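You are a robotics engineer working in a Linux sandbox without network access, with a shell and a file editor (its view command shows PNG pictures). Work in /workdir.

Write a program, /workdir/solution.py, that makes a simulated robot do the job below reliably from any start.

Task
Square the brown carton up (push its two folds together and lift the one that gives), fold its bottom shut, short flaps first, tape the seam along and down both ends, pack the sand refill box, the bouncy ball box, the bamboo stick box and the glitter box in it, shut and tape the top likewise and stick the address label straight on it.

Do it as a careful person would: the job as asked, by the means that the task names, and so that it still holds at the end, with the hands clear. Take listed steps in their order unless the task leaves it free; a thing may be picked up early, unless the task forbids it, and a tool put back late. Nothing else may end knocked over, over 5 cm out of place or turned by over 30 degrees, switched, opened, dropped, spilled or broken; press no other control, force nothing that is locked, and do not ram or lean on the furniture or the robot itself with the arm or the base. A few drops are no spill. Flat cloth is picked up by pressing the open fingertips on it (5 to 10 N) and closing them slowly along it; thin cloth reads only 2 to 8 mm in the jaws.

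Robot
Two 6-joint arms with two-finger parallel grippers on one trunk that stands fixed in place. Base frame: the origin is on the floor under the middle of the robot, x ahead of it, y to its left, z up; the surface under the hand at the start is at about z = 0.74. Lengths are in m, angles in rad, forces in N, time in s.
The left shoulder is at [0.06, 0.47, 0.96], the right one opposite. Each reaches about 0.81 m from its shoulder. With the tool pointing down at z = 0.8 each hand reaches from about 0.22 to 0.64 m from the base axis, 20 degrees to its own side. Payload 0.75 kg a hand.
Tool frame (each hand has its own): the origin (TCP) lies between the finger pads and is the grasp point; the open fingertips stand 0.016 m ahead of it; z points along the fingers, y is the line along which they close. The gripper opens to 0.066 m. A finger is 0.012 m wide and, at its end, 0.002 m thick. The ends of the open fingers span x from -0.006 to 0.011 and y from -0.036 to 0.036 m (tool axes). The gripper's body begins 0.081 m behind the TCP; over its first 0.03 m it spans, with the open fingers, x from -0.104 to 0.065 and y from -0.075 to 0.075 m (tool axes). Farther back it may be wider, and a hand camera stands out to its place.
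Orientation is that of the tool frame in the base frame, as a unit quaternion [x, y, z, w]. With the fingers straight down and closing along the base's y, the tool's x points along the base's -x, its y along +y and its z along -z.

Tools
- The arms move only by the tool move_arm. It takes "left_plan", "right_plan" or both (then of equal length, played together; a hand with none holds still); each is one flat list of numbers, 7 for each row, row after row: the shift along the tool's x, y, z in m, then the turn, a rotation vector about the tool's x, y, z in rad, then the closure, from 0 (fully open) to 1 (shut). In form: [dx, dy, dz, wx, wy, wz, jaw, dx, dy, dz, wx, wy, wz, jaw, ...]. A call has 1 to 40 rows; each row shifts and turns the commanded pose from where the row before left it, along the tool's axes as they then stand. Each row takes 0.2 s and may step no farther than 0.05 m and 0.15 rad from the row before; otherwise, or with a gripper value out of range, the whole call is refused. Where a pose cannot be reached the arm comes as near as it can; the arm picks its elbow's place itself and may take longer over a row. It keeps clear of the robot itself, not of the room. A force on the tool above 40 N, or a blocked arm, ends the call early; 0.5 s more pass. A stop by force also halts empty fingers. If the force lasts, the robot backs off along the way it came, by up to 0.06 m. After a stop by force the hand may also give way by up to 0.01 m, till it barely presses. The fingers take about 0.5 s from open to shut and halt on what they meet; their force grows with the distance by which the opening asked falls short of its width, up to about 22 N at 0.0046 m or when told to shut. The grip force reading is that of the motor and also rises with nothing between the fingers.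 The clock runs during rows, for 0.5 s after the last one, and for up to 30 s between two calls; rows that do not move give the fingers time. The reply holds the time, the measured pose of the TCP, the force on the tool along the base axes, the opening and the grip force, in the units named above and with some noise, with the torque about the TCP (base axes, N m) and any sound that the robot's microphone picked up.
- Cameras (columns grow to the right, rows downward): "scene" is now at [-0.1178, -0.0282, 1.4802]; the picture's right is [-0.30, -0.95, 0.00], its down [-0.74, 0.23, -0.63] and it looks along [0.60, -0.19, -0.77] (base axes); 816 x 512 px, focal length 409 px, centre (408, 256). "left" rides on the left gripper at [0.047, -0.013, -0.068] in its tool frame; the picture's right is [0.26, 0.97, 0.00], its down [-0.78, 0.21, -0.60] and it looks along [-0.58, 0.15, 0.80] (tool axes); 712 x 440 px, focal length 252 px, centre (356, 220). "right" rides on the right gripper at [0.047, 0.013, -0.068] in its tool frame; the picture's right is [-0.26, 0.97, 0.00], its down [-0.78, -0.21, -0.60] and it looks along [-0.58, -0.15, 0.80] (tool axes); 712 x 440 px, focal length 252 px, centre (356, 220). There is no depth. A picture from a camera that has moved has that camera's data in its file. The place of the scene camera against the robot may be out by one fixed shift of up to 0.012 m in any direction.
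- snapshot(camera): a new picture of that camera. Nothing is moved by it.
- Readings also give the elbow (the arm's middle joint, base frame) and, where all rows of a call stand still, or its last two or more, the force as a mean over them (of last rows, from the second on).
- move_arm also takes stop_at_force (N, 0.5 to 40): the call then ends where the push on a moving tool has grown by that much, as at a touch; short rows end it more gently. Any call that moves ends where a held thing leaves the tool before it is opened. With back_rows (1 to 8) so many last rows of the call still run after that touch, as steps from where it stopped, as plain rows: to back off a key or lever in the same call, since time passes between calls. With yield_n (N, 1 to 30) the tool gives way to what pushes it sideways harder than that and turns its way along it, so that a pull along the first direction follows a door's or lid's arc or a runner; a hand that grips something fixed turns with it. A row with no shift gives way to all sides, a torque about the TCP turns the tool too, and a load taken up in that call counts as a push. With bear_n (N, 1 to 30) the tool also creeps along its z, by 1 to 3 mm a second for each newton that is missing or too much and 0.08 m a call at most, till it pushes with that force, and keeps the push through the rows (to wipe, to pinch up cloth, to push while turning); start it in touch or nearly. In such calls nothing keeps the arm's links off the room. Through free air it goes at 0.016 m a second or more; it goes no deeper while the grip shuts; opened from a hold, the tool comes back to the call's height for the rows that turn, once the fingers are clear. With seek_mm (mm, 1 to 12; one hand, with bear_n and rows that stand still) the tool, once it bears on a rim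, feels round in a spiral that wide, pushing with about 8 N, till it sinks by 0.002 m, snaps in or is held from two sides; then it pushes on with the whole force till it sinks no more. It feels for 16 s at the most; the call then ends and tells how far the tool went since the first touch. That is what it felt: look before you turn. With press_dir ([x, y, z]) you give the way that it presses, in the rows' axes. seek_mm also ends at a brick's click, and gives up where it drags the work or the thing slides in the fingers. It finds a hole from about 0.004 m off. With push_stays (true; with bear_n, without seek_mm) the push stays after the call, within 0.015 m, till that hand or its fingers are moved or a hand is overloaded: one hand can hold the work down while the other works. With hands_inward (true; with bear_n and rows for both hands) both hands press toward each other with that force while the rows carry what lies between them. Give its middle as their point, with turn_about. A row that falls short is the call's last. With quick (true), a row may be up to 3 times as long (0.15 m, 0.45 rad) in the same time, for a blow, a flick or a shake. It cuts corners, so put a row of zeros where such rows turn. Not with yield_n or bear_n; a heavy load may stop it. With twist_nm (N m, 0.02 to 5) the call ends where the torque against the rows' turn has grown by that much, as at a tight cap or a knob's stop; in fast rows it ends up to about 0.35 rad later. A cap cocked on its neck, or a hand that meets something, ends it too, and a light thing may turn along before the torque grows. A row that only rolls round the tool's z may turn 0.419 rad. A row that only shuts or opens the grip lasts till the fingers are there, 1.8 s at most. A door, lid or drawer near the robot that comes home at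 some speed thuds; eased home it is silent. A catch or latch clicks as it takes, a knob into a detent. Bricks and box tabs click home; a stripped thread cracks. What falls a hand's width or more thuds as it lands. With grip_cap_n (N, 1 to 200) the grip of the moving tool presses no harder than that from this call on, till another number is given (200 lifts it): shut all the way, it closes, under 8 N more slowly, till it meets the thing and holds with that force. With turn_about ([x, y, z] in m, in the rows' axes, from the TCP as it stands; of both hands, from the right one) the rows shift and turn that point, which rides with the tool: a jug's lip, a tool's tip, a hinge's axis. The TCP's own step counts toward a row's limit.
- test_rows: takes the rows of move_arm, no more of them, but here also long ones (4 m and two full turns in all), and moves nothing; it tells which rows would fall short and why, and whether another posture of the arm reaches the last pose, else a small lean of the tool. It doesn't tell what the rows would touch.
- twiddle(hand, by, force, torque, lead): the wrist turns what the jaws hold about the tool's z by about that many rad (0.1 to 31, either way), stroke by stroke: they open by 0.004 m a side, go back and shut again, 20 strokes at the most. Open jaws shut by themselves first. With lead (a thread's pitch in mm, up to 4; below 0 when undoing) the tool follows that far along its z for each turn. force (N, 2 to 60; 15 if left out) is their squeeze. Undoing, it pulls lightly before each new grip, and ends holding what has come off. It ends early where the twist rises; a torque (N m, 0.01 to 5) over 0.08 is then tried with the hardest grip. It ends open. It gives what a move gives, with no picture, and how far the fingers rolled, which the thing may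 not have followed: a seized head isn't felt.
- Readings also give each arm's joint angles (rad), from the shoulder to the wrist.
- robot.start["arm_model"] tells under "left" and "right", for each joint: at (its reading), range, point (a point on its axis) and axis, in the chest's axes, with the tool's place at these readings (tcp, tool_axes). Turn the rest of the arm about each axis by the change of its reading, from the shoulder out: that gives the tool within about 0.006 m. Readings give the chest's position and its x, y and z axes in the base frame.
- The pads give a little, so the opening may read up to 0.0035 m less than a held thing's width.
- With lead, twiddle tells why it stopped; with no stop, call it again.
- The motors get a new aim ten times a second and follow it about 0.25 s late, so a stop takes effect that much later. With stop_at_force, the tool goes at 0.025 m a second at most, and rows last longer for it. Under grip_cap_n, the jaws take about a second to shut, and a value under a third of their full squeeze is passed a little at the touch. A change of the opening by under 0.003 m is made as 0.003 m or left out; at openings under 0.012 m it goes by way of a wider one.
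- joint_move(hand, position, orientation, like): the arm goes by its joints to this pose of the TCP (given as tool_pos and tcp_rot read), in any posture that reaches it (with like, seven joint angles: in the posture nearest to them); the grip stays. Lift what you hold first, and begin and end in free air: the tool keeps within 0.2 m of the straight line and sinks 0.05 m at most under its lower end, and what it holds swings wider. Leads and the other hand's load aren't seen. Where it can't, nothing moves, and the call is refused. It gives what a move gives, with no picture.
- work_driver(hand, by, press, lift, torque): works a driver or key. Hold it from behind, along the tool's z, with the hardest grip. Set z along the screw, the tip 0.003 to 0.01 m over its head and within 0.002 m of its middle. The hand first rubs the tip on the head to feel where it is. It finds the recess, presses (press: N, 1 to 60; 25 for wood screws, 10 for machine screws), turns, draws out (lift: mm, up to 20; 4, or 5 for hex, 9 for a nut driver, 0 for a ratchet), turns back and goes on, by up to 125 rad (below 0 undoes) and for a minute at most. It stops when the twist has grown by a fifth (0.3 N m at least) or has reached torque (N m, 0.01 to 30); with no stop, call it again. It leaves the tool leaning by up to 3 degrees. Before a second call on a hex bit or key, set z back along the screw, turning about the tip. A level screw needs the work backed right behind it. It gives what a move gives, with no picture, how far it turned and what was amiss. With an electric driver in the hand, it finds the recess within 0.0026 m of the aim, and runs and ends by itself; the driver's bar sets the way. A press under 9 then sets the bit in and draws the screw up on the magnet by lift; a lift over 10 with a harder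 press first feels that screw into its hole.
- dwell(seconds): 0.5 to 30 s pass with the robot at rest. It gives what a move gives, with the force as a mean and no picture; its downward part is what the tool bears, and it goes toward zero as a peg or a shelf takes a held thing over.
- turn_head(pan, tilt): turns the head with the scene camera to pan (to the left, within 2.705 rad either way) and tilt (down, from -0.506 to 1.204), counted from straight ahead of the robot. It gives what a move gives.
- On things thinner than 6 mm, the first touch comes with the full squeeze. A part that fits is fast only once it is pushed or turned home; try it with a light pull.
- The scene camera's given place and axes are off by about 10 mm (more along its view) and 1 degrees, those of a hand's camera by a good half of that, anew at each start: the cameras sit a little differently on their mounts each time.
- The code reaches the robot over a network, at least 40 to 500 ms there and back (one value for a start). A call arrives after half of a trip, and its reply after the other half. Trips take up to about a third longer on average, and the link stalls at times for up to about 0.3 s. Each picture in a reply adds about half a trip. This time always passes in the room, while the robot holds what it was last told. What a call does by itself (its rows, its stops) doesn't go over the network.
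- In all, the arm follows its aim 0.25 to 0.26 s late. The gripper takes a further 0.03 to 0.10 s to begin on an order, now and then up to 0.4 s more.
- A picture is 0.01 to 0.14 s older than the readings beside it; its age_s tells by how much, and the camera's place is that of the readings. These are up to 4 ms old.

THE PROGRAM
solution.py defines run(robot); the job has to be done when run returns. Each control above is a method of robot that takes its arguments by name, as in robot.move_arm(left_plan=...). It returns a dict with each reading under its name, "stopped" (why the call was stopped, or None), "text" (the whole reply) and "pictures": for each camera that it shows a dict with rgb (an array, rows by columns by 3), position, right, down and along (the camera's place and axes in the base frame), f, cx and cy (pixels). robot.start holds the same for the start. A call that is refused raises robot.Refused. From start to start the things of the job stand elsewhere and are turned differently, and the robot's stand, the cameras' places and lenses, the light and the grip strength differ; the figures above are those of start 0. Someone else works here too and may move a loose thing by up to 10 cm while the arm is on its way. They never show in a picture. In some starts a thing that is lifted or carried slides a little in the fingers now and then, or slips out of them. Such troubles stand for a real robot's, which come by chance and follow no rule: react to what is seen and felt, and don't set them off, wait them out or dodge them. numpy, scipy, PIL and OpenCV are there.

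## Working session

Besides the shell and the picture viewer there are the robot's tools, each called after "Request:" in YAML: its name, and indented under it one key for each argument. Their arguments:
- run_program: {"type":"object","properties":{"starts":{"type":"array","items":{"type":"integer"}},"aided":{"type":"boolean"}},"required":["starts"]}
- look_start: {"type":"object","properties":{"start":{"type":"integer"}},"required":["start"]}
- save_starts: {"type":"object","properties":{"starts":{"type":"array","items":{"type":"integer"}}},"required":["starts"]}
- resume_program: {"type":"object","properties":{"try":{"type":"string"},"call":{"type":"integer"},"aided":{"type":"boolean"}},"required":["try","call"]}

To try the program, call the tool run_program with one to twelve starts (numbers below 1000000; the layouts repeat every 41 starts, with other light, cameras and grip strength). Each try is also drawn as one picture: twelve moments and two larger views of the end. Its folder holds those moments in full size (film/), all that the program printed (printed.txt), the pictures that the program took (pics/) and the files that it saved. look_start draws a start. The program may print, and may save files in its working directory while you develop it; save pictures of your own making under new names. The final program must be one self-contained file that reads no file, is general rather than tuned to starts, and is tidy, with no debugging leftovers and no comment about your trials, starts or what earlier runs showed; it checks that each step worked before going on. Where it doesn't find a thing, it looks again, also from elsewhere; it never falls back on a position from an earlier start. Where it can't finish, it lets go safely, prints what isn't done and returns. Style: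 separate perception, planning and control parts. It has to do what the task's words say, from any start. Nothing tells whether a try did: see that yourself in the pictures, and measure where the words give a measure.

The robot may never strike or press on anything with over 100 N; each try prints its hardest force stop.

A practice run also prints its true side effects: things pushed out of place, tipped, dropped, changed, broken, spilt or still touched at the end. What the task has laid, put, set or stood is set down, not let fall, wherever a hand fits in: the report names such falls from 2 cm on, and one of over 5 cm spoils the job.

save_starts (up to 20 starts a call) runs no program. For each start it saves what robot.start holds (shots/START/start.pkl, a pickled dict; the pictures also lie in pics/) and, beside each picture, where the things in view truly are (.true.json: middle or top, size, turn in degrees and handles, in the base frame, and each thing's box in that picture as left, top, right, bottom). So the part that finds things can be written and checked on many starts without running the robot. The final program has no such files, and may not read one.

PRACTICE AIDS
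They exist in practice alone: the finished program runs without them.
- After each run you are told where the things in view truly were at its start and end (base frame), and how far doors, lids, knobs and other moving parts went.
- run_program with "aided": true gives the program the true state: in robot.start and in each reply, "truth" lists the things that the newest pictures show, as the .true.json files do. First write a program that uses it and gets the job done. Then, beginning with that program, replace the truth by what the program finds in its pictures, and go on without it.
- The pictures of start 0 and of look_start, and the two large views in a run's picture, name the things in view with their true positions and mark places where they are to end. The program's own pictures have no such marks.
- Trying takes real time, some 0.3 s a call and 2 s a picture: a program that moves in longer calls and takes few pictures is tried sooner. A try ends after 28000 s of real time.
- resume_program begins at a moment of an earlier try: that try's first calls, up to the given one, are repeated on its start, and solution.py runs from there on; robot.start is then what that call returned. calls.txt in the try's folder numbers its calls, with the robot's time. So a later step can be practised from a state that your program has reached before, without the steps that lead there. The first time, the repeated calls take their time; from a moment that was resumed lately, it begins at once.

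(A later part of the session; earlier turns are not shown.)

```bash
cd /workdir && sed -n 1,330p src/job.py
```

```text
# --------------------------------------------------------------- the job

def near(A, B, distance=0.02, angle=0.2):
    d, a = gap(A, B)
    return d < distance and a < angle


class Job:
    def __init__(self, robot):
        self.rig, self.room = Rig(robot), Room()
        self.eyes, self.troubles = Eyes(robot, self.rig, self.room), (Trouble, robot.Refused)
        self.gun_home, self.gun_grip, self.floors = None, None, {1: 0.0, -1: 0.0}

    def steps(self):
        def shutting(end):
            return [(f"fold the {end}'s short flaps", self.fold_short_flaps), (f"fold the {end}'s long flaps", self.fold_long_flaps),
                    (f"tape the {end}", self.tape), ("put the tape gun back", self.return_gun)]

        return [("look round", self.look_round), ("make room", self.park_boxes), ("square the carton up", self.square_up),
                ("stand the carton up", self.stand_up), *shutting("bottom"), ("turn the carton over", self.turn_over),
                ("spread the top flaps", self.spread_flaps), ("pack the boxes", self.pack), *shutting("top"),
                ("stick the label on", self.label), ("take the hands away", self.stand_back)]

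    def attempt(self, step):
        """Do a step, afresh if it goes wrong. Returns why it could not be done, or None."""
        failure = None
        for _ in range(3):
            try:
                return step()
            except self.troubles as why:
                failure = why
            self.let_go()
        return failure

    def let_go(self):
        """Put the gun back, free the hands and look at the things anew."""
        rig = self.rig
        with suppress(*self.troubles):
            if self.gun_grip is not None:
                self.put_gun_back()
        for hand in HANDS:
            with suppress(*self.troubles):
                if rig.arms[hand].load is None:
                    rig.grip(**{hand: max(rig.opening(hand), 0.03)})
                    rig.go(**{hand: lifted(backed(rig.aim(hand), 0.04), 0.02)}, shift=0.015)
        with suppress(*self.troubles):
            self.stand_back()
            self.eyes.everything()

    # moving up to the work

    def stand_back(self):
        self.rig.travel(self.room.blocks(), **{hand: aside(self.rig.arms[hand].aim) for hand in HANDS})

    def reach(self, touching, stay=False, **options):
        """Go to the best of each hand's options; a hand without any stands back, unless it is to stay."""
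        rest = {} if stay else {hand: aside(self.rig.arms[hand].aim) for hand in HANDS if hand not in options}
        return self.rig.begin(self.room.blocks(), self.room.blocks(*touching), options, rest)

    def reach_carton(self, options_for, touching=("carton",)):
        """Bring the hands before the carton as it is now. Returns the carton and the keys of the chosen options."""
        for _ in range(4):
            planned = self.room.carton
            keys = self.reach(touching, **options_for(planned))
            carton = self.eyes.carton()
            if near(carton.frame, planned.frame):
                return carton, keys
        raise Trouble("the carton does not keep its place")

    def reach_runs(self, runs_for, touching=("carton",)):
        def options_for(carton):
            return {hand: [(None, run)] for hand, run in zip(HANDS, runs_for(carton)) if run}
        return self.reach_carton(options_for, touching)[0]

    def look_round(self):
        self.eyes.survey(self.stand_back)

    # the boxes

    def move_box(self, name, hands, grips_of, spots, touching=(), rise=0.08):
        """Carry a box to one of the spots and set it down; True if it was held all the way."""
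        rig, room = self.rig, self.room
        for _ in range(5):
            box = room.boxes[name]
            merit, hand, grip, held, spot = plan_transfer(box, hands, list(grips_of(box)), spots,
                                                          room.blocks(name, "table"), room.blocks(name, *touching))
            if merit <= 0.1:
                self.nudge_box(name, list(grips_of(box)), spots)
                continue
            rig.set_jaw(hand, JAW_SPAN)
            self.reach((name, "table"), **{hand: [(None, [lifted(box.frame @ grip, 0.06), box.frame @ grip])]})
            seen = self.eyes.box(name)
            if near(seen.frame, box.frame):
                break
        else:
            raise Trouble(f"the {name} does not keep its place")
        taken = seen.frame @ grip
        rig.go(**{hand: lifted(taken, 0.026)})
        rig.settle(hand)
        rig.go(**{hand: taken}, shift=0.015)
        rig.grip(**{hand: 0})
        rig.go(**{hand: lifted(taken, 0.06)})

        def holding():
            return abs(rig.opening(hand) - box.size[1]) < 0.008

        put = lifted(spot, box.size[2] / 2) @ held
        try:
            if holding():
                del room.boxes[name]
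                rig.arms[hand].load = balls_in_hand(held, box_balls(box))
                self.reach(touching, stay=True, **{hand: [(None, [lifted(put, rise), put])]})
                rig.go(**{hand: lifted(put, 0.015)})
                rig.settle(hand)
        except Trouble:
            if holding():
                raise
        finally:
            room.boxes[name] = box
        carried = holding()
        if carried:
            rig.go(**{hand: lifted(put, 0.001)}, shift=0.007)
            room.boxes[name] = Box(put @ inv(held), box.size)
            rig.grip(**{hand: box.size[1] + 0.012})
            rig.go(**{hand: lifted(put, rise)})
        rig.arms[hand].load = None
        return carried

    def nudge_box(self, name, grips, spots):
        """Slide a box with the fingertips to where it can be gripped."""
        rig, room, box = self.rig, self.room, self.room.boxes[name]
        shifts = sorted((vec(x, y, 0) for x, y in product((-0.03, -0.06, -0.09, 0), (0, 0.04, -0.04, 0.08, -0.08))), key=np.linalg.norm)
        merit, shift = best_place(partial(nudge_merit, room, name, grips, spots), shifts[1:], 0.6)
        if merit <= 0.1:
            raise Trouble(f"the {name} is out of reach")
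        options = list(nudge_runs(box, shift))
        hand = max(HANDS, key=lambda h: choose(h, options, room.blocks(name))[0])
        rig.set_jaw(hand, 0)
        run = self.reach((name,), **{hand: options})[hand]
        if near(self.eyes.box(name).frame, box.frame, 0.008):
            rig.go(**{hand: backed(run[0], 0.008)})
            rig.settle(hand)
            rig.press(hand, run[:1] * 2 + run, vec(0, 0, TIP), -6 * EZ)
            rig.go(**{hand: [lifted(run[-1], 0.012), lifted(run[-1], 0.06)]})
            room.boxes[name] = Box(shifted(box.frame, shift), box.size)
            self.eyes.box(name)

    def park_boxes(self):
        """Set the boxes on the robot's stand, out of the carton's way."""
        room, grips_of = self.room, partial(box_grips, leans=(0, 15, -15, 30, -30), rolls=(0, 14, -14))
        for _ in range(10):
            waiting = [name for name, box in room.boxes.items() if box.frame[2, 3] < STAND]
            if not waiting:
                return
            free = sorted(PARKING, key=lambda spot: any(gap(spot, box.frame)[0] < 0.07 for box in room.boxes.values()))
            spots = [free[0], free[0] @ level(0, 0, 0, np.pi)]
            name = max(waiting, key=lambda n: plan_transfer(room.boxes[n], HANDS, list(grips_of(room.boxes[n])), spots,
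                                                            room.blocks(n, "table"), room.blocks(n))[0])
            if not self.move_box(name, HANDS, grips_of, spots, rise=0.05):
                self.stand_back()
                self.eyes.box(name)
        raise Trouble("the boxes cannot be held")

    def pack(self):
        room, floors = self.room, self.floors
        for name, end in [stack for stack in STACKS if stack[0] in room.boxes]:
            for _ in range(4):
                spot = room.carton.frame @ level(end * 0.046, 0, 2 * BOARD - HIGH + floors[end], np.pi * (end < 0))
                grips_of = lambda box: box_grips(box, leans=(-14,))
                if self.move_box(name, ("right",), grips_of, [spot], ("carton", "table", *BOX_SIZES), rise=0.16 - floors[end]):
                    break
                self.stand_back()
                self.eyes.box(name)
            else:
                raise Trouble(f"the {name} cannot be held")
            box = room.boxes.pop(name)
            floors[end] += box.size[2]
            self.eyes.shows(name, box)
            self.eyes.carton()

    # squaring up

    def place_flat(self):
        """Slide the flat carton to where both hands can get at its folds."""
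        rig, room = self.rig, self.room
        merit_of = partial(squeeze_merit, room)
        if merit_of(room.carton.ground()) >= 0.35:
            return
        best, goal = best_place(merit_of, places_round(SQUEEZING_PLACE, TABLE, (0.02, 0.025, 8)), 0.65)
        for _ in range(7):
            start = room.carton.ground()
            if merit_of(start) >= min(0.35, best - 0.15):
                return
            way, blocks = [start] + through(drag_way(room, start, goal), 0.02, 0.08), room.blocks("carton", "table")
            parts = [(hand, list(drag_runs(way[:max(2, int(share * len(way)))]))) for share in (1, 0.6, 0.3) for hand in HANDS[::-1]]
            hand, options = best_place(lambda part: choose(*part, blocks)[0], parts, 0.4)[1]
            rig.set_jaw(hand, JAW_SPAN)
            run = self.reach(("carton", "table"), **{hand: options})[hand]
            if not near(self.eyes.carton().ground(), start):
                continue
            rig.go(**{hand: lifted(run[0], 0.008)})
            rig.press(hand, run[:1] * 2 + run, vec(0, 0, TIP), -9 * EZ)
            rig.go(**{hand: [lifted(run[-1], 0.012), lifted(run[-1], 0.07)]})
            room.carton = Carton.lying_on(run[-1] @ inv(run[0]) @ start, room.carton.skew)
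            self.eyes.carton()

    def squeeze(self, higher):
        """Push the folds together and lift the right one."""
        rig = self.rig
        rig.set_jaw("left", JAW_SPAN)
        rig.set_jaw("right", JAW_SPAN)
        ground = self.reach_runs(lambda c: squeeze_runs(c.ground()), ("carton", "table")).ground()
        left, right = partial(poke, ground, "left"), partial(poke, ground, "right")

        def tips():
            return [apply(inv(ground) @ rig.pose(hand), (-0.006, 0, TIP)) for hand in HANDS]

        rig.go(left=left(0.11, 0.012), right=right(-0.254, 0.016))
        rig.settle(*HANDS)
        rig.go(left=left(0.11, -0.0045), right=right(-0.254, 0), shift=0.006)
        low, high = tips()[0][2] - 0.0055, tips()[1][2] + 0.005 + higher
        rig.go(left=left(0.11, low), right=right(-0.254, high))
        rig.settle("right", within=0.001)
        for k in range(7):
            y = -0.212 + 0.006 * k
            rig.go(left=left(0.102 - 0.002 * k, low), right=right(y, high), shift=0.008)
            if max(np.linalg.norm(rig.force(hand)) for hand in HANDS) > 27:
                break
        began = tips()[1][1]

        def rising(skew, share):
            return right(began + 2 * WIDE * (1 - np.cos(rad(skew))) + share * (y - began),
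                         high + 2 * WIDE * np.sin(rad(skew)) - 0.005)

        rig.go(right=[rising(*k) for k in ((4, 1), (8, 1), (14, 0.95), (22, 0.85), (30, 0.7))], shift=0.004)
        stop = tips()[0][1]
        if self.eyes.carton(skews=(2, 18, 32, 46)).skew < rad(15):
            rig.go(left=left(stop + 0.02, 0.04), right=right(-0.26, 0.08))
            return
        ground = ground @ pose((0, stop - WALL, 0))
        for skew in (48, 60, 70, 78):
            rig.go(left=poke(ground, "left", WALL - 0.004, low - 0.001, 17 + 0.46 * (skew - 30)),
                   right=bend(ground, skew, -0.009), shift=0.012)
        rig.go(right=[bend(ground, 60, 0.005), bend(ground, 45, 0.02)])
        rig.go(left=poke(ground, "left", WALL + 0.025, 0.03, 35))
        self.eyes.carton(skews=(2, 18, 32, 46))

    def bend_over(self, seconds):
        """Bend the carton beyond square, so that it springs back to square."""
        rig = self.rig
        rig.set_jaw("left", JAW_SPAN)
        rig.set_jaw("right", ASTRIDE)
        carton, keys = self.reach_carton(lambda c: bending_options(c.ground(), deg(c.skew)), ("carton", "table"))
        ground, first = carton.ground(), deg(carton.skew)
        stop, astride = partial(stop_at_fold, ground), partial(straddle, ground, keys["right"])

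        def swing(skews, *pushes):
            """Take the fold through the skews while pushing along the end wall."""
            forces = [push * ground[:3, :3] @ rot_x(-rad(skew)) @ EY
                      for skew, push in zip(skews, np.interp(skews, np.sort(skews[[0, -1]]), pushes))]
            rig.press("right", [astride(skew) for skew in skews], vec(0, 0, TIP), forces)

        rig.go(left=stop(0, 0.012), right=backed(astride(first), 0.012))
        rig.settle(*HANDS)
        rig.go(left=stop(-0.001, -0.001), right=astride(first), shift=0.006)
        swing(np.linspace(first, 60, 8), 4, 9)
        swing(np.linspace(60, 93, 8), 9, 10)
        rig.go(left=[stop(0.02, 0.015), stop(0.05, 0.03), stop(0.13, 0.07)])
        swing(np.linspace(93, OVER_BENT, 10), 10, 7)
        rig.wait(seconds)
        swing(np.linspace(OVER_BENT, 88, 10), 0, 5)
        rig.go(right=backed(astride(84), 0.04), shift=0.012)
        self.room.carton = Carton.lying_on(ground, rad(88))
        self.eyes.carton(skews=(40, 72, 88, 104))

    def square_up(self):
        for higher in (0, -0.002, 0.002, -0.001, 0.001):
            if self.room.carton.skew > rad(12):
                break
            self.place_flat()
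            self.squeeze(higher)
        for seconds in (18, 15, 30):
            if not rad(12) < self.room.carton.skew < rad(81):
                break
            self.bend_over(seconds)
        if self.room.carton.skew < rad(74):
            raise Trouble("the carton does not come square")

    # carrying the carton

    def carry(self, clamps_for):
        rig = self.rig
        rig.set_jaw("left", JAW_SPAN)
        rig.set_jaw("right", JAW_SPAN)
        planned = {}

        def options_for(carton):
            planned.update(clamps_for(carton))
            return planned

        carton, keys = self.reach_carton(options_for, ("carton", "table"))
        fresh = clamps_for(carton)
        left, right = (fresh[h][[key for key, _ in planned[h]].index(keys[h])][0] for h in HANDS)
        rig.go(left=left.before[1], right=right.before[1])
        rig.settle(*HANDS)
        rig.go(left=left.run[0], right=right.run[0], shift=0.006)
        rig.go(left=left.run[1:], right=right.run[1:], shift=0.03, angle=0.14, persist=True)
        rig.go(left=left.after[0], right=right.after[0], shift=0.008)
        rig.go(left=left.after[1], right=right.after[1])

    def place_for(self, merit_of, preferred, height, spans=(0.012, 0.02, 4), enough=0.6):
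        merit, place = best_place(partial(merit_of, self.room), places_round(preferred, height, spans), enough)
        if merit <= 0:
            raise Trouble("there is no place at which the hands can work on the carton")
        return place

    def set_for(self, merit_of, preferred, least=0.25, **search):
        """Slide the standing carton to a better place, unless the hands can work well where it is."""
        for wanted in (least, 0.1, 0):
            frame = self.room.carton.frame
            if merit_of(self.room, frame) > wanted:
                return
            place = self.place_for(merit_of, preferred, frame[2, 3], **search)
            if not near(frame, place, 0.005, 0.025):
                self.carry(partial(sliding, place=place, height=0.02))
                self.room.carton.frame = place
                self.eyes.carton()
```

```bash
cd /workdir && sed -n 330,641p src/job.py
```

```text
    def stand_up(self):
        place = self.place_for(shutting_merit, SHUTTING_PLACE, ON_FLAPS)
        if self.room.carton.lies():
            self.carry(partial(standing_up, place=place))
            lying, self.room.carton = self.room.carton, Carton(place)
            if self.eyes.carton(others=[lying]).lies():
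                raise Trouble("the carton does not stand")
        for _ in range(3):
            off = np.pi / 2 - self.room.carton.skew
            if abs(off) < rad(6):
                return
            self.carry(partial(shearing, place=place, beyond=np.sign(off) * rad(25) + 0.8 * off, rows=25))
            self.room.carton = Carton(place)
            self.eyes.carton()

    def turn_over(self):
        if self.room.carton.frame[2, 3] < ON_BOTTOM + 0.03:
            return
        place = self.place_for(packing_merit, PACKING_PLACE, ON_BOTTOM, (0.012, 0.02, 6), 0.5)
        self.carry(partial(turning_over, place=place))
        before, self.room.carton = self.room.carton, Carton(place, flaps=[[0] * 4, [90] * 4])
        if self.eyes.carton(others=[before]).frame[2, 3] > ON_BOTTOM + 0.03:
            raise Trouble("the carton does not turn over")

    # the flaps

    def spread_flaps(self):
        """Bend the long flaps outward, so that the hand fits between them."""
        rig = self.rig
        for seconds in (6, 12, 20):
            self.set_for(spreading_merit, PACKING_PLACE, 0.15, spans=(0.012, 0.02, 6))
            rig.set_jaw("left", 0.04)
            rig.set_jaw("right", 0)
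            carton = self.reach_runs(lambda c: spreading_runs(c.rim(), c.flaps[0, 3]))
            far, own, first = partial(spread_far, carton.rim()), partial(spread_near, carton.rim()), carton.flaps[0, 3]
            rig.go(left=backed(far(first), 0.05), right=own(30))
            rig.settle(*HANDS)
            rig.go(left=far(first), right=own(12), shift=0.015)
            rig.grip(left=0)
            shares = np.linspace(0, 1, 8)
            rig.go(left=[far(first - s * (53 + first)) for s in shares], right=[own(5 - 62 * s) for s in shares], shift=0.008)
            rig.wait(seconds)
            rig.go(left=[far(-42), far(-25), far(-25)], right=[lifted(own(a), -0.003) for a in (-42, -20, 35)], shift=0.015)
            rig.grip(left=0.03)
            rig.go(left=backed(far(-25), 0.07), right=lifted(own(35), 0.06))
            self.room.carton = self.room.carton.with_flaps(long=-22)
            if self.eyes.carton(flaps=LONG_FLAPS).flaps[0, LONG_FLAPS].max() < -13:
                return
        raise Trouble("the long flaps do not stay spread")

    def fold_short_flaps(self):
        rig = self.rig
        self.set_for(shutting_merit, SHUTTING_PLACE)
        rig.set_jaw("left", JAW_SPAN)
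        rig.set_jaw("right", JAW_SPAN)
        angles = np.linspace(0, 145 if self.room.carton.frame[2, 3] > ON_BOTTOM + 0.03 else 128, 13)
        for _ in range(3):
            rim = self.reach_runs(lambda c: [[push_short(c.rim(), h, a) for a in (-28, *angles[::3])] for h in HANDS]).rim()
            rig.go(**{h: push_short(rim, h, -15) for h in HANDS})
            rig.settle(*HANDS)
            rig.go(**{h: [push_short(rim, h, a) for a in angles] for h in HANDS}, shift=0.008)
            rig.wait(5)
            rig.go(**{h: [push_short(rim, h, a) for a in (110, 85, 60)] + [lifted(push_short(rim, h, 20), 0.04)] for h in HANDS})
            self.room.carton = self.room.carton.with_flaps(short=70)
            if self.eyes.carton(flaps=SHORT_FLAPS).flaps[0, SHORT_FLAPS].min() > 55:
                return
        raise Trouble("the short flaps do not stay down")

    def fold_long_flaps(self):
        rig = self.rig
        self.set_for(folding_merit, SHUTTING_PLACE, 0.15)
        rig.set_jaw("left", JAW_SPAN)
        rig.set_jaw("right", JAW_SPAN)

        def options(carton):
            rim, (_, near_angle, _, far_angle) = carton.rim(), carton.flaps[0]
            far, clear = partial(pinch_far, rim), press_short(rim, 35, -0.05)
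            return {"left": [(None, [backed(clear, 0.07), clear, press_short(rim, 106), far(far_angle), far(25), far(68),
                                     backed(far(55), 0.06)])],
                    "right": [(yaw, [lifted(hold_shorts(rim, yaw, 50), 0.055), hold_shorts(rim, yaw, 104)]
                               + [push_near(rim, yaw, a) for a in (near_angle - 25, 98)]) for yaw in (-14, 14, 0, -25, 25)]}

        carton, keys = self.reach_carton(options)
        rim, (_, near_angle, _, far_angle) = carton.rim(), carton.flaps[0]
        far, own, hold = partial(pinch_far, rim), partial(push_near, rim, keys["right"]), partial(hold_shorts, rim, keys["right"])
        rig.go(left=press_short(rim, 35, -0.05), right=hold(45))
        rig.settle(*HANDS)
        rig.go(left=[press_short(rim, 60, -0.044), press_short(rim, 85), press_short(rim, 106)], shift=0.008)
        rig.go(right=[hold(a) for a in (60, 75, 90, 104)], shift=0.008)
        rig.go(left=[press_short(rim, 70), far(far_angle)], shift=0.012)
        rig.grip(left=0)
        rig.go(left=[far(a) for a in np.linspace(far_angle, 38, 6)], shift=0.008)
        above = lifted(hold(104), 0.11)
        rig.go(right=above)
        rig.set_jaw("right", 0)
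        rig.go(left=[far(50), far(60), far(70)], right=[above, lifted(own(near_angle - 25), 0.05), own(near_angle - 25)])
        rig.go(right=[own(a) for a in np.linspace(near_angle, 98, 8)], shift=0.01)
        rig.wait(3)
        rig.go(left=far(52))
        rig.grip(left=0.03)
        rig.go(left=backed(far(50), 0.06))
        rig.go(right=[own(70), own(40), lifted(own(10), 0.02)], shift=0.02)
        self.room.carton = carton.with_flaps(short=84, long=45)
        if self.eyes.carton(flaps=LONG_FLAPS).flaps[0, LONG_FLAPS].min() < 28:
            raise Trouble("the long flaps do not stay down")

    # taping

    def holds_gun(self):
        return 0.012 < self.rig.opening("right") < 0.034

    def take_gun(self):
        rig, room = self.rig, self.room
        rig.set_jaw("right", JAW_SPAN)
        for _ in range(4):
            planned = room.gun
            kind = self.reach(("gun", "table"), right=gun_options(planned, GUN_GRIP))["right"]
            if near(self.eyes.gun(), planned, angle=0.05):
                break
        else:
            raise Trouble("the tape gun does not keep its place")
        grip, *lifting = (frame @ GUN_GRIP for frame in gun_lifting(room.gun, *kind))
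        rig.go(right=over_gun(grip, 0.032))
        rig.settle("right")
        rig.go(right=grip, shift=0.015)
        rig.settle("right")
        rig.grip(right=0)
        if not self.holds_gun():
            raise Trouble("the tape gun is not in the fingers")
        self.gun_home = room.gun if self.gun_home is None else self.gun_home
        room.gun, self.gun_grip, rig.arms["right"].load = None, GUN_GRIP, balls_in_hand(GUN_GRIP, GUN_BALLS)
        rig.go(right=lifting)

    def put_gun_back(self):
        """Lay the gun where it was taken from; if it has slipped from the fingers, find it."""
        rig, room = self.rig, self.room
        try:
            if self.holds_gun():
                options = [(run, run[::-1]) for _, run in gun_options(self.gun_home, self.gun_grip)]
                away, *lowering = self.reach(("table",), stay=True, right=options)["right"]
                rig.go(right=lowering[-2::-1], shift=0.015)
        except Trouble:
            if self.holds_gun():
                raise
        laid = self.holds_gun()
        room.gun, self.gun_grip, rig.arms["right"].load = self.gun_home, None, None
        if laid:
            rig.grip(right=0.05)
            rig.go(right=away)
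        else:
            self.stand_back()
        if near(self.eyes.gun(), self.gun_home, 0.03, 0.35):
            self.gun_home = None

    def return_gun(self):
        for _ in range(3):
            if self.gun_home is None:
                return
            if self.gun_grip is None:
                self.take_gun()
            self.put_gun_back()
        if self.gun_home is not None:
            raise Trouble("the tape gun is not back in its place")

    def tape(self):
        rig = self.rig
        self.set_for(taping_merit, TAPING_PLACE, 0.3, spans=(0.012, 0.02, 3), enough=0.7)
        self.take_gun()
        rig.set_jaw("left", JAW_SPAN)
        rim = self.reach_runs(lambda c: (bracing_run(c.rim()), taping_run(c.rim(), GUN_GRIP)), ("carton", "table")).rim()
        self.gun_grip = self.eyes.grip_on_gun(GUN_GRIP)
        if not self.holds_gun() or follow("right", through(taping_run(rim, self.gun_grip)), rig.arms["right"].aim) is None:
            raise Trouble("the tape gun has slipped in the fingers")
        rig.go(left=behind_wall(rim, 0.01))
        rig.settle("left")
        rig.go(left=behind_wall(rim, 0), shift=0.005)
        gun = Taping(rig, rim, self.gun_grip)
        gun.up_first_wall()
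        rig.go(left=[behind_wall(rim, 0.02), behind_wall(rim, 0.02, 0.075), hold_longs(rim, 0.075, y=-0.006)])
        rig.go(left=hold_longs(rim, 0.03, y=-0.004), shift=0.01)
        rig.set_jaw("left", 0.05)
        rig.go(left=hold_longs(rim, -0.008), shift=0.006)
        gun.onto_top()
        rig.go(left=hold_longs(rim, 0.05, 0.12))
        rig.set_jaw("left", 0)
        self.room.carton = self.room.carton.with_flaps(90, 90)
        self.reach(("carton",), stay=True, left=[(None, [hold_beside_seam(rim, 0.04), hold_beside_seam(rim, 0)])])
        rig.go(left=hold_beside_seam(rim, -0.011), shift=0.01)
        gun.along_top()
        gun.down_last_wall()
        gun.tear_off()
        rig.go(left=hold_beside_seam(rim, 0.08))
        if self.eyes.carton(flaps=LONG_FLAPS).flaps[0, LONG_FLAPS].min() < 75 or not gun.whole:
            raise Trouble("the tape does not hold in one strip")

    # the label

    def label(self):
        rig, room = self.rig, self.room
        self.set_for(labelling_merit, LABELLING_PLACE, 0.35, spans=(0.02, 0.02, 10))
        rig.set_jaw("left", 0.03)
        rig.set_jaw("right", 0.054)
        yaw, pitch, flip = self.reach(("feeder",), left=peeling_options(room, room.carton.rim()))["left"]
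        run = peeling_run(self.eyes.feeder(), yaw, pitch, flip)
        rig.go(left=run[1])
        rig.settle("left")
        rig.go(left=run[2], shift=0.007)
        rig.grip(left=0)
        rig.go(left=run[3:], shift=0.012)
        rig.arms["left"].load = np.array([[0, 0, 0.06, 0.04], [0, -0.03 * flip, 0.09, 0.04]])
        rim = self.reach_runs(lambda c: (laying_run(c.rim(), yaw, flip), [dab(c.rim(), -0.09, 0.06), dab(c.rim(), -0.03, 0)])).rim()
        rig.arms["left"].load = None
        run = laying_run(rim, yaw, flip)
        rig.go(left=run[0])
        rig.settle(*HANDS)
        rig.go(left=run[1:], shift=0.006)
        rig.go(right=[dab(rim, -0.03, 0.02), dab(rim, -0.03, -0.004)], shift=0.012)
        rig.grip(left=0.013)
        rig.go(left=[shifted(run[-1], rim[:3, :3] @ (0.025, 0, 0.002)), backed(run[-1], 0.1)], shift=0.01)
        rig.go(right=[dab(rim, x, z) for x in (-0.03, -0.005, 0.02, 0.04, 0.058, -0.042) for z in (0.012, -0.006, -0.006, 0.012)], shift=0.02)
        rig.go(right=dab(rim, -0.05, 0.07))
        self.stand_back()
        if self.eyes.label_on(self.eyes.carton().rim()) is None:
            raise Trouble("the label is not on the carton")


class Taping:
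    """Rolls the held gun over the seam. Places are the roller's x and z in the rim frame, and the gun's pitch."""

    def __init__(self, rig, rim, grip):
        self.rig, self.rim, self.grip = rig, rim, grip
        self.roller = apply(inv(grip), ROLLER)
        self.key, self.trim, self.shift = vec(*TAPE_KEYS[0], 0, 0), vec(0, 0, 0.007), 0.0
        self.brace, self.bearing, self.whole = rig.arms["left"].aim, 0.0, True
        rig.listen()

    def where(self):
        return apply(inv(self.rim) @ self.rig.pose("right"), self.roller) - self.shift * EX

    def roll(self, *keys, step=0.006):
        """Move through keys (x, z, pitch, force along x, force along z); True if more tape was laid.

        The left hand pushes against the roller's push along x, and bears down by a share of it.
        """
        rig, keys, run = self.rig, [self.key] + [vec(*key) for key in keys], []
        for a, b in zip(keys, keys[1:]):
            n = int(max(1, np.ceil(np.abs((b - a) / (step, step, 5, 2.5, 2.5)).max())))
            run += [a + (b - a) * (i + 1) / n for i in range(n)]
        self.key, rim = keys[-1], self.rim @ pose(self.trim + self.shift * EX)
        way, R = rig.solve("right", [gun_at(rim, *key[:3]) @ self.grip for key in run]), rim[:3, :3]
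        rig.play(right=[pushing("right", q, self.roller, R @ (key[3], 0, key[4])) for q, key in zip(way, run)],
                 left=[pushing("left", self.brace, (0, 0, TIP), R @ (-key[3], 0, -self.bearing * abs(key[3]))) for key in run], persist=True)
        x, z, _, force_x, force_z = self.key
        free = vec(force_x == 0, 1, force_z == 0)
        self.trim = np.clip(self.trim - 0.6 * free * (self.where() - (x, 0, z)), -0.018, 0.018)
        heard = rig.listen()
        self.whole &= "snap" not in heard or x > ON_WALL
        return "rip" in heard

    def up_first_wall(self):
        self.roll((-0.15, -0.04, -55, 0, 0), (-0.13, TAPE_DOWN, -55, 0, 0), step=0.012)
        stuck = False
        for push in (7, 10, 13, 16):
            stuck |= self.roll((-ON_WALL, TAPE_DOWN, -55, push, 0))
            if stuck and any([self.roll((-ON_WALL, z, -55, push, 0)) for z in (-0.026, -0.004)]):
                self.roll((-ON_WALL, -0.004, -55, 3, 0))
                self.shift = np.clip(self.where()[0] + ON_WALL - 0.002, -0.012, 0.012)
                self.roll((-ON_WALL, -0.004, -55, 0, 0))
                return
        raise Trouble("the tape does not stick")

    def onto_top(self):
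        self.brace, self.bearing = self.rig.arms["left"].aim, 0.7
        self.roll((-ON_WALL, -0.002, -52, 4, 0), (-ON_WALL, 0.007, -38, 4, 0), (-0.109, 0.019, -18, 1, 0), (-0.1, ON_TOP + 0.005, -10, 0, 0))
        for x in (-0.088, -0.078, -0.066):
            self.roll((x, ON_TOP + 0.005, -3, 0, 0))
            if self.where()[0] > -0.096:
                self.roll((x + 0.004, ON_TOP, 0, 1, -3), (x + 0.014, ON_TOP, 1, 1, -6.5), (-0.05, ON_TOP, 2, 0, -6.5))
                if self.where()[2] > ON_TOP - 0.01:
                    return
            self.roll((self.where()[0] - 0.003, 0.032, -3, 0, 0))
        raise Trouble("the tape gun does not get onto the top")

    def along_top(self):
        self.brace = self.rig.arms["left"].aim
        for x, pitch in ((0.0, 8), (0.05, 15), (0.093, 24)):
            self.roll((x, ON_TOP, pitch, 0, -6.5), step=0.008)

    def down_last_wall(self):
        self.roll((0.103, ON_TOP, 38, 0, -2), (0.116, 0.014, 53, 0, 0), (0.128, 0.004, 62, 0, 0), (0.128, -0.008, 62, 0, 0))
        laid = np.zeros(3, bool)
        for push in (8, 12):
            laid |= [self.roll((ON_WALL, z, 62, -push, 0)) for z in (-0.008, -0.028, TAPE_DOWN)]
            if laid[1:].any():
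                return
            self.roll((ON_WALL, -0.008, 62, -4, 0))
        self.whole = False

    def tear_off(self):
        self.roll((0.13, self.key[1], 45, 0, 0), (0.14, self.key[1], 32, 0, 0), (0.16, 0, 30, 0, 0), (0.17, 0.08, 30, 0, 0), step=0.012)


def run(robot):
    job = Job(robot)
    todo = job.steps()
    for i, (name, step) in enumerate(todo):
        failure = job.attempt(step)
        if failure:
            print(f"Stopped, because {failure}. Not done: {', '.join(name for name, _ in todo[i:])}.")
            return
    print("The carton is packed, taped and labelled.")
```

```bash
cd /workdir && cat src/ctl.py src/world.py
```

```text
# ----------------------------------------------------------------- control

ROW_SHIFT, ROW_TURN, ROWS_PER_CALL = 0.048, 0.145, 40


def read_pose(reading, hand):
    return pose(reading[hand + "_tool_pos"], Rotation.from_quat(reading[hand + "_tcp_rot"]).as_matrix())


class Arm:
    """One arm: its calibration, and the lead that its commands need to make up for joint friction."""

    def __init__(self, hand, reading):
        self.hand = hand
        self.offset = np.zeros(6)
        self.command = read_pose(reading, hand)
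        self.aim = joints_of(reading, hand)
        self.side = np.zeros(6)
        self.bias = np.zeros(6)
        self.load = None
        self.jaw = 0.0 if reading[hand + "_opening"] > 0.06 else 1.0

    def lag(self, q, side):
        """Reading minus command of each joint when it has last moved to the given side."""
        T, elbow, wrist, _ = chain(self.hand, q)
        out = rot_z(q[0])[:, 0]
        moment = 9.81 * out @ (0.775 * elbow + 1.125 * wrist + 0.07 * T[:3, 2] - 1.9 * SHOULDER[self.hand])
        rising = vec(-3.5, -18 + 1.2 * moment, -10, -1, 0, -4)
        falling = vec(2.5, 4.3 * moment - 1, 4.5, 7, 9, 3.5)
        return 0.0005 * ((1 + side) * rising + (1 - side) * falling) + self.bias

    def lead(self, q):
        """The pose to command so that the joints truly come to q."""
        self.side = np.clip(self.side + (q - self.aim) / 0.002, -1, 1)
        self.aim = q
        return forward(self.hand, q - self.offset - self.lag(q, self.side))


class Rig:
    """Both arms, moved by true poses in the base frame."""

    def __init__(self, robot):
        self.robot = robot
        self.reading = robot.start if "left_tool_pos" in robot.start else robot.dwell(seconds=0.5)
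        self.arms = {h: Arm(h, self.reading) for h in HANDS}
        self.sounds = ""

    def joints(self, hand):
        return joints_of(self.reading, hand) + self.arms[hand].offset

    def pose(self, hand):
        """Where the tool truly is."""
        q = joints_of(self.reading, hand)
        return read_pose(self.reading, hand) @ inv(forward(hand, q)) @ forward(hand, self.joints(hand))

    def aim(self, hand):
        """Where the tool was last sent."""
        return forward(hand, self.arms[hand].aim)

    def force(self, hand):
        return np.array(self.reading[hand + "_force"])

    def opening(self, hand):
        return self.reading[hand + "_opening"]

    def listen(self):
        """What was heard since this was last asked."""
        heard, self.sounds = self.sounds, ""
        return heard

    def wait(self, seconds):
        self.reading = self.robot.dwell(seconds=seconds)

    def set_offset(self, hand, offset):
        arm = self.arms[hand]
        arm.aim, arm.offset = arm.aim + offset - arm.offset, np.array(offset)

    def solve(self, hand, poses):
        """Joint angles along a run of poses."""
        q, out = self.arms[hand].aim, []
        for T in poses:
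            q = inverse(hand, T, q, margin=0.0)
            if q is None:
                raise Trouble(f"the {hand} hand cannot reach {np.round(T[:3, 3], 2)}")
            out.append(q)
        return out

    def sweep(self, hand, *goals):
        """Joint angles along straight lines in joint space through the goals."""
        q, out = self.arms[hand].aim, []
        for goal in goals:
            if np.abs(goal - q).max() < 1e-4 and out:
                continue
            fine = [forward(hand, q + (goal - q) * s) for s in np.linspace(0, 1, 13)]
            widest = np.max([gap(A, B) for A, B in zip(fine, fine[1:])], axis=0) * 12
            n = int(np.ceil(max(widest[0] / 0.042, widest[1] / 0.135, np.abs(goal - q).max() / 0.2, 1)))
            out += [q + (goal - q) * (i + 1) / n for i in range(n)]
            q = goal
        return out

    def play(self, left=None, right=None, persist=False):
        """Run joint paths, both together. Returns why the run was stopped, or None.

        A run goes on where bare fingers have only slid off something; with `persist` also after a stop by force.
        """
        paths = {h: list(p) for h, p in zip(HANDS, (left, right)) if p is not None}
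        n = max(map(len, paths.values()))
        last, rows = {h: self.arms[h].command for h in paths}, []
        for i in range(n):
            goal = {h: self.arms[h].lead(p[min(i, len(p) - 1)]) for h, p in paths.items()}
            parts = max(len(steps(last[h], goal[h], ROW_SHIFT, ROW_TURN)) for h in paths)
            rows += [{h: blend(last[h], goal[h], (k + 1) / parts) for h in paths} for k in range(parts)]
            last = goal
        for _ in range(3):
            stopped, rows = self._run(rows)
            bare = stopped and "left the tool" in stopped and all(self.arms[h].load is None for h in paths)
            if not (bare or persist and stopped and "force" in stopped):
                break
            parts = max(len(steps(self.arms[h].command, rows[0][h], 0.012, 0.06)) for h in paths)
            rows = [{h: blend(self.arms[h].command, rows[0][h], (k + 1) / parts) for h in paths} for k in range(parts)] + rows[1:]
        if not stopped:
            for hand, path in paths.items():
                self.arms[hand].aim = path[-1]
        return stopped

    def _run(self, rows):
        """Why the rows were stopped, if they were, and those that are left."""
        for i in range(0, len(rows), ROWS_PER_CALL):
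            stopped = self._call(rows[i:i + ROWS_PER_CALL])
            if stopped:
                row = re.search(r"row (\d+)", stopped)
                return stopped, rows[min(i + (int(row[1]) - 1 if row else 0), len(rows) - 1):]
        return None, []

    def _call(self, rows):
        plans, moved = {}, list(rows[0])
        for hand in moved:
            arm, plan = self.arms[hand], []
            for row in rows:
                step = inv(arm.command) @ row[hand]
                plan += [*step[:3, 3], *turn_of(step[:3, :3]), arm.jaw]
                arm.command = row[hand]
            plans[hand + "_plan"] = [float(v) for v in plan]
        self.reading = self.robot.move_arm(**plans)
        self.sounds += "".join(line for line in self.reading["text"].splitlines() if "heard" in line)
        stopped = self.reading["stopped"]
        behind = np.max([gap(read_pose(self.reading, h), self.arms[h].command) for h in moved], axis=0)
        if not stopped and (behind[0] > 0.07 or behind[1] > 0.25):
            stopped = "the arm fell short"
        if stopped:
            self._recover(moved)
        return stopped

    def _recover(self, moved):
        """A stop leaves the commands of both arms unknown: send the moved hands to where they are, and the other to its aim."""
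        aims = {hand: self.joints(hand) if hand in moved else self.arms[hand].aim for hand in HANDS}
        for hand, arm in self.arms.items():
            arm.command, arm.aim, arm.side = read_pose(self.reading, hand), self.joints(hand), np.zeros(6)
            with suppress(Trouble):
                self.jump(hand, aims[hand])

    def go(self, left=None, right=None, shift=0.03, angle=0.12, persist=False):
        """Move in straight lines to a pose, or through a list of poses; both hands keep in step."""
        runs = {h: [self.aim(h)] + (T if isinstance(T, list) else [T]) for h, T in zip(HANDS, (left, right)) if T is not None}
        poses = {h: [] for h in runs}
        for i in range(1, min(map(len, runs.values()))):
            n = max(len(steps(run[i - 1], run[i], shift, angle)) for run in runs.values())
            for h, run in runs.items():
                poses[h] += [blend(run[i - 1], run[i], (k + 1) / n) for k in range(n)]
        return self.play(**{h: self.solve(h, run) for h, run in poses.items()}, persist=persist)

    def travel(self, blocks, left=None, right=None):
        """Take the arms to the given joint angles by ways that keep clear of the obstacles and of each other."""
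        now, failure = {h: self.arms[h].aim for h in HANDS}, None
        goals = {h: q for h, q in zip(HANDS, (left, right)) if q is not None and np.abs(q - now[h]).max() > 1e-3}
        for order in (list(goals), list(goals)[::-1]):
            stand, ways = dict(now), {}
            try:
                for hand in order:
                    other = HANDS[hand == "left"]
                    ways[hand] = free_way(hand, now[hand], goals[hand], blocks,
                                          arm_balls(other, stand[other], self.arms[other].load), self.arms[hand].load)
                    stand[hand] = goals[hand]
                break
            except Trouble as why:
                ways, failure = None, why
        if ways is None:
            raise failure
        if len(ways) == 2 and all(now[h][4] * goals[h][4] > 0 for h in HANDS):
            paths = {h: self.sweep(h, *ways[h][1:]) for h in HANDS}
            together = [[arm_balls(h, paths[h][min(i, len(paths[h]) - 1)], self.arms[h].load) for h in HANDS]
                        for i in range(max(map(len, paths.values())))]
            if min(separation(*pair) for pair in together) > min(0.03, separation(*together[-1]) - 0.005):
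                return self._unhindered(self.play(**paths))
        for hand, corners in ways.items():
            if corners[0][4] * corners[-1][4] < 0:
                self._unhindered(self.play(**{hand: self.sweep(hand, *corners[1:3])}))
                self.jump(hand, corners[3])
                corners = corners[3:]
            self._unhindered(self.play(**{hand: self.sweep(hand, *corners[1:])}))

    @staticmethod
    def _unhindered(stopped):
        if stopped:
            raise Trouble("an arm was stopped on its way")

    def begin(self, blocks, work_blocks, options, goals):
        """Choose each hand's best option (key, poses), travel to its first pose and return the keys.

        `goals` holds joint angles for a hand that has no options.
        """
        keys, goals = {}, dict(goals)
        for hand, own in options.items():
            merit, keys[hand], goals[hand] = choose(hand, own, work_blocks, self.arms[hand].aim)
            if merit <= -0.25:
                raise Trouble(f"the {hand} hand cannot work at {np.round(own[0][1][-1][:3, 3], 2)}")
        self.travel(blocks, **goals)
        return keys

    def press(self, hand, poses, point, force):
        """Follow a close run of poses while a point of the tool pushes with a force, or with one for each pose."""
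        forces = np.broadcast_to(force, (len(poses), 3))
        return self.play(**{hand: [pushing(hand, q, point, f) for q, f in zip(self.solve(hand, poses), forces)]})

    def jump(self, hand, q):
        """Let the robot take the arm by its joints to q, also into another posture."""
        arm = self.arms[hand]
        before, T = (arm.aim, arm.side), arm.lead(q)
        like = np.insert((q - arm.offset) * JOINT_SIGN[hand], 2, 0.0)
        try:
            self.reading = self.robot.joint_move(hand=hand, position=T[:3, 3].tolist(), like=like.tolist(),
                                                 orientation=Rotation.from_matrix(T[:3, :3]).as_quat().tolist())
        except self.robot.Refused as why:
            arm.aim, arm.side = before
            raise Trouble(f"the {hand} arm cannot change its posture: {why}")
        arm.command = read_pose(self.reading, hand) if self.reading["stopped"] else T

    def settle(self, *hands, within=0.0015, tries=2):
        """In free air, bring the hands onto their aims and learn what the joints lag."""
        for _ in range(tries):
            paths = {}
            for hand in hands:
                arm, q = self.arms[hand], self.joints(hand)
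                if np.dot(gap(self.pose(hand), self.aim(hand)), (1, 0.05)) > within:
                    miss = arm.aim - q
                    arm.bias = np.clip(arm.bias - 0.7 * miss * (np.abs(arm.side) > 0.9), -0.012, 0.012)
                    arm.side = np.where(np.abs(miss) > 0.0015, np.sign(miss), arm.side)
                    paths[hand] = [arm.aim]
            if not paths:
                return
            self.play(**paths)

    def grip(self, left=None, right=None):
        """Set the fingers' opening in m and wait for them."""
        paths = {}
        for hand, width in zip(HANDS, (left, right)):
            if width is not None:
                self.set_jaw(hand, width)
                paths[hand] = [self.arms[hand].aim] * 2
        return self.play(**paths)

    def set_jaw(self, hand, width):
        """Set the fingers' opening in m for the next move."""
        self.arms[hand].jaw = float(np.clip(1 - width / JAW_SPAN, 0, 1))


# ------------------------------------------------------- model of the things

TABLE, STAND = 0.74, 0.833
BOARD, FLAP = 0.0035, 0.07
LONG, WIDE, HIGH = 0.1, 0.07, 0.0505  # half the carton's inner sizes
ON_FLAPS, ON_BOTTOM = TABLE + HIGH + FLAP, TABLE + HIGH + BOARD / 2  # height of the standing carton's middle
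SHORT_FLAPS, LONG_FLAPS = [0, 2], [1, 3]
SAND, BALL, BAMBOO, GLITTER = "sand refill box", "bouncy ball box", "bamboo stick box", "glitter box"
BOX_SIZES = {SAND: (0.08, 0.05, 0.036), BALL: (0.08, 0.05, 0.034), BAMBOO: (0.074, 0.044, 0.03),
             GLITTER: (0.07, 0.046, 0.032)}
LABEL_HALF, LABEL_Z = vec(0.057, 0.038, 0), 0.815
ROLLER, ROLLER_RADIUS = vec(0.235, -0.0335, 0), 0.012  # in the gun's frame, whose origin is the handle's middle
ROLL, ROLL_RADIUS = vec(0.129, 0.0272, 0), 0.053
GUN_Z, GUN_PINCH = 0.769, vec(0.05, 0, 0.004)
GUN_GRIP = pose(GUN_PINCH, axes((np.sin(rad(40)), 0, -np.cos(rad(40))), -EY))
GUN_BALLS = np.array([[-0.045, 0, 0, 0.02], [0.0, 0, 0, 0.02], [0.05, 0, 0, 0.02], [0.12, 0.02, 0, 0.04],
                      [0.15, 0.03, 0, 0.04], [0.18, -0.015, 0, 0.035], [0.225, -0.025, 0, 0.028]])
CORNERS = np.array(list(product((-1, 1), repeat=3)), float)


def block(frame, low, high):
    """A box-shaped obstacle between two corners in a frame: the way into its own frame, and its half sizes."""
    low, high = np.array(low, float), np.array(high, float)
    packed = inv(frame @ pose((low + high) / 2))
    packed[3, :3] = (high - low) / 2
    return packed


class Box:
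    """A box that lies on a face; x runs along its length and z points up."""

    def __init__(self, frame, size):
        self.frame, self.size = frame, np.array(size, float)

    def corners(self):
        return apply(self.frame, CORNERS * self.size / 2)

    def block(self):
        return block(self.frame, -self.size / 2, self.size / 2)


class Carton:
    """The carton. Its frame lies in the tube's middle, x along the long walls and z toward the near or upper end.

    `skew` is the angle between the long walls and the end walls. `flaps` holds how far the flaps of the +x, +y, -x
    and -y wall are folded inward, first at the +z end and then at the other.
    """

    LYING = np.column_stack([EY, -EZ, -EX])

    def __init__(self, frame, skew=np.pi / 2, flaps=None):
        self.frame, self.skew = frame, skew
        self.flaps = np.zeros((2, 4)) if flaps is None else np.array(flaps, float)

    @staticmethod
    def lying_on(ground, skew):
        """The carton on its long wall, whose middle is at `ground`; y there points to the lower fold."""
        return Carton(ground @ pose((0, -WIDE * np.cos(skew), BOARD + WIDE * np.sin(skew)), Carton.LYING), skew)

    def lies(self):
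        return self.frame[2, 2] < 0.5

    def ground(self):
        return self.frame @ inv(Carton.lying_on(np.eye(4), self.skew).frame)

    def rim(self):
        return self.frame @ pose(HIGH * EZ)

    def with_flaps(self, short=None, long=None):
        """The same carton with the flaps at its +z end at other angles."""
        flaps = self.flaps.copy()
        for first, angle in enumerate((short, long)):
            if angle is not None:
                flaps[0, first::2] = angle
        return Carton(self.frame, self.skew, flaps)

    def panels(self):
        """The eight corners of each wall and flap."""
        slant, found = vec(np.cos(self.skew), np.sin(self.skew), 0), []
        walls = [(LONG * EX, WIDE * slant, cross(slant, EZ), HIGH - BOARD), (WIDE * slant, LONG * EX, EY, HIGH)]
        for k, sign in enumerate((1, 1, -1, -1)):
            middle, along, out, hinge = walls[k % 2]
            middle, out = sign * (middle + out * BOARD / 2), sign * out
            found.append(middle + CORNERS @ np.array([along, out * BOARD / 2, hinge * EZ]))
            for end, angle in zip((EZ, -EZ), rad(self.flaps[:, k])):
                reach, face = end * np.cos(angle) - out * np.sin(angle), out * np.cos(angle) + end * np.sin(angle)
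                spans = np.array([along - 0.002 * unit(along), face * BOARD / 2, reach * FLAP / 2])
                found.append(middle + hinge * end + reach * FLAP / 2 + CORNERS @ spans)
        return apply(self.frame, np.array(found))

    def block(self):
        corners = apply(inv(self.frame), self.panels().reshape(-1, 3))
        return block(self.frame, corners.min(axis=0), corners.max(axis=0))


class Room:
    """What is known of the things' places."""

    def __init__(self):
        self.carton, self.boxes, self.gun, self.feeder = None, {}, None, None
        self.table_front, self.table_left, self.leaflet_front = 0.26, 0.24, 0.62

    def furniture(self):
        base = np.eye(4)
        return [block(base, (-0.2, -0.7, 0), (0.187, 0.7, STAND)), block(base, (-0.3, -0.04, 0), (-0.115, 0.04, 1.6)),
                *(block(pose(p), (-0.08, -0.08, -0.2), (0.08, 0.08, 0.01)) for p in SHOULDER.values()),
                block(pose((self.leaflet_front, 0, TABLE), rot_y(0.2)), (0, -0.6, 0), (0.4, 0.15, 0.4))]

    def feeder_blocks(self):
        if self.feeder is None:
            return []
        return [block(self.feeder, (-0.034, -0.06, -0.08), (0.086, 0.06, 0.002)),
                block(self.feeder, (-0.058, -0.039, -0.002), (0, 0.039, 0.002))]

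    def gun_blocks(self):
        if self.gun is None:
            return []
        return [block(self.gun, (-0.065, -0.018, -0.03), (0.085, 0.018, 0.016)),
                block(self.gun, (0.085, -0.03, -0.03), (0.187, 0.073, 0.03)),
                block(self.gun, (0.187, -0.047, -0.03), (0.248, 0.005, 0.03))]

    def blocks(self, *without):
        """All obstacles but the named ones ("table", "carton", "gun", "feeder" or a box)."""
        parts = {name: [box.block()] for name, box in self.boxes.items()}
        parts["table"] = [block(np.eye(4), (0.18, -1, 0), (1.2, 0.5, TABLE))]
        parts["gun"], parts["feeder"] = self.gun_blocks(), self.feeder_blocks()
        parts["carton"] = [] if self.carton is None else [self.carton.block()]
        return np.array(self.furniture() + [b for name, part in parts.items() if name not in without for b in part])

    def inside_table(self, points):
        """How far the points keep from the table's near and left edge."""
        return min(points[:, 0].min() - self.table_front, self.table_left - points[:, 1].max())
```

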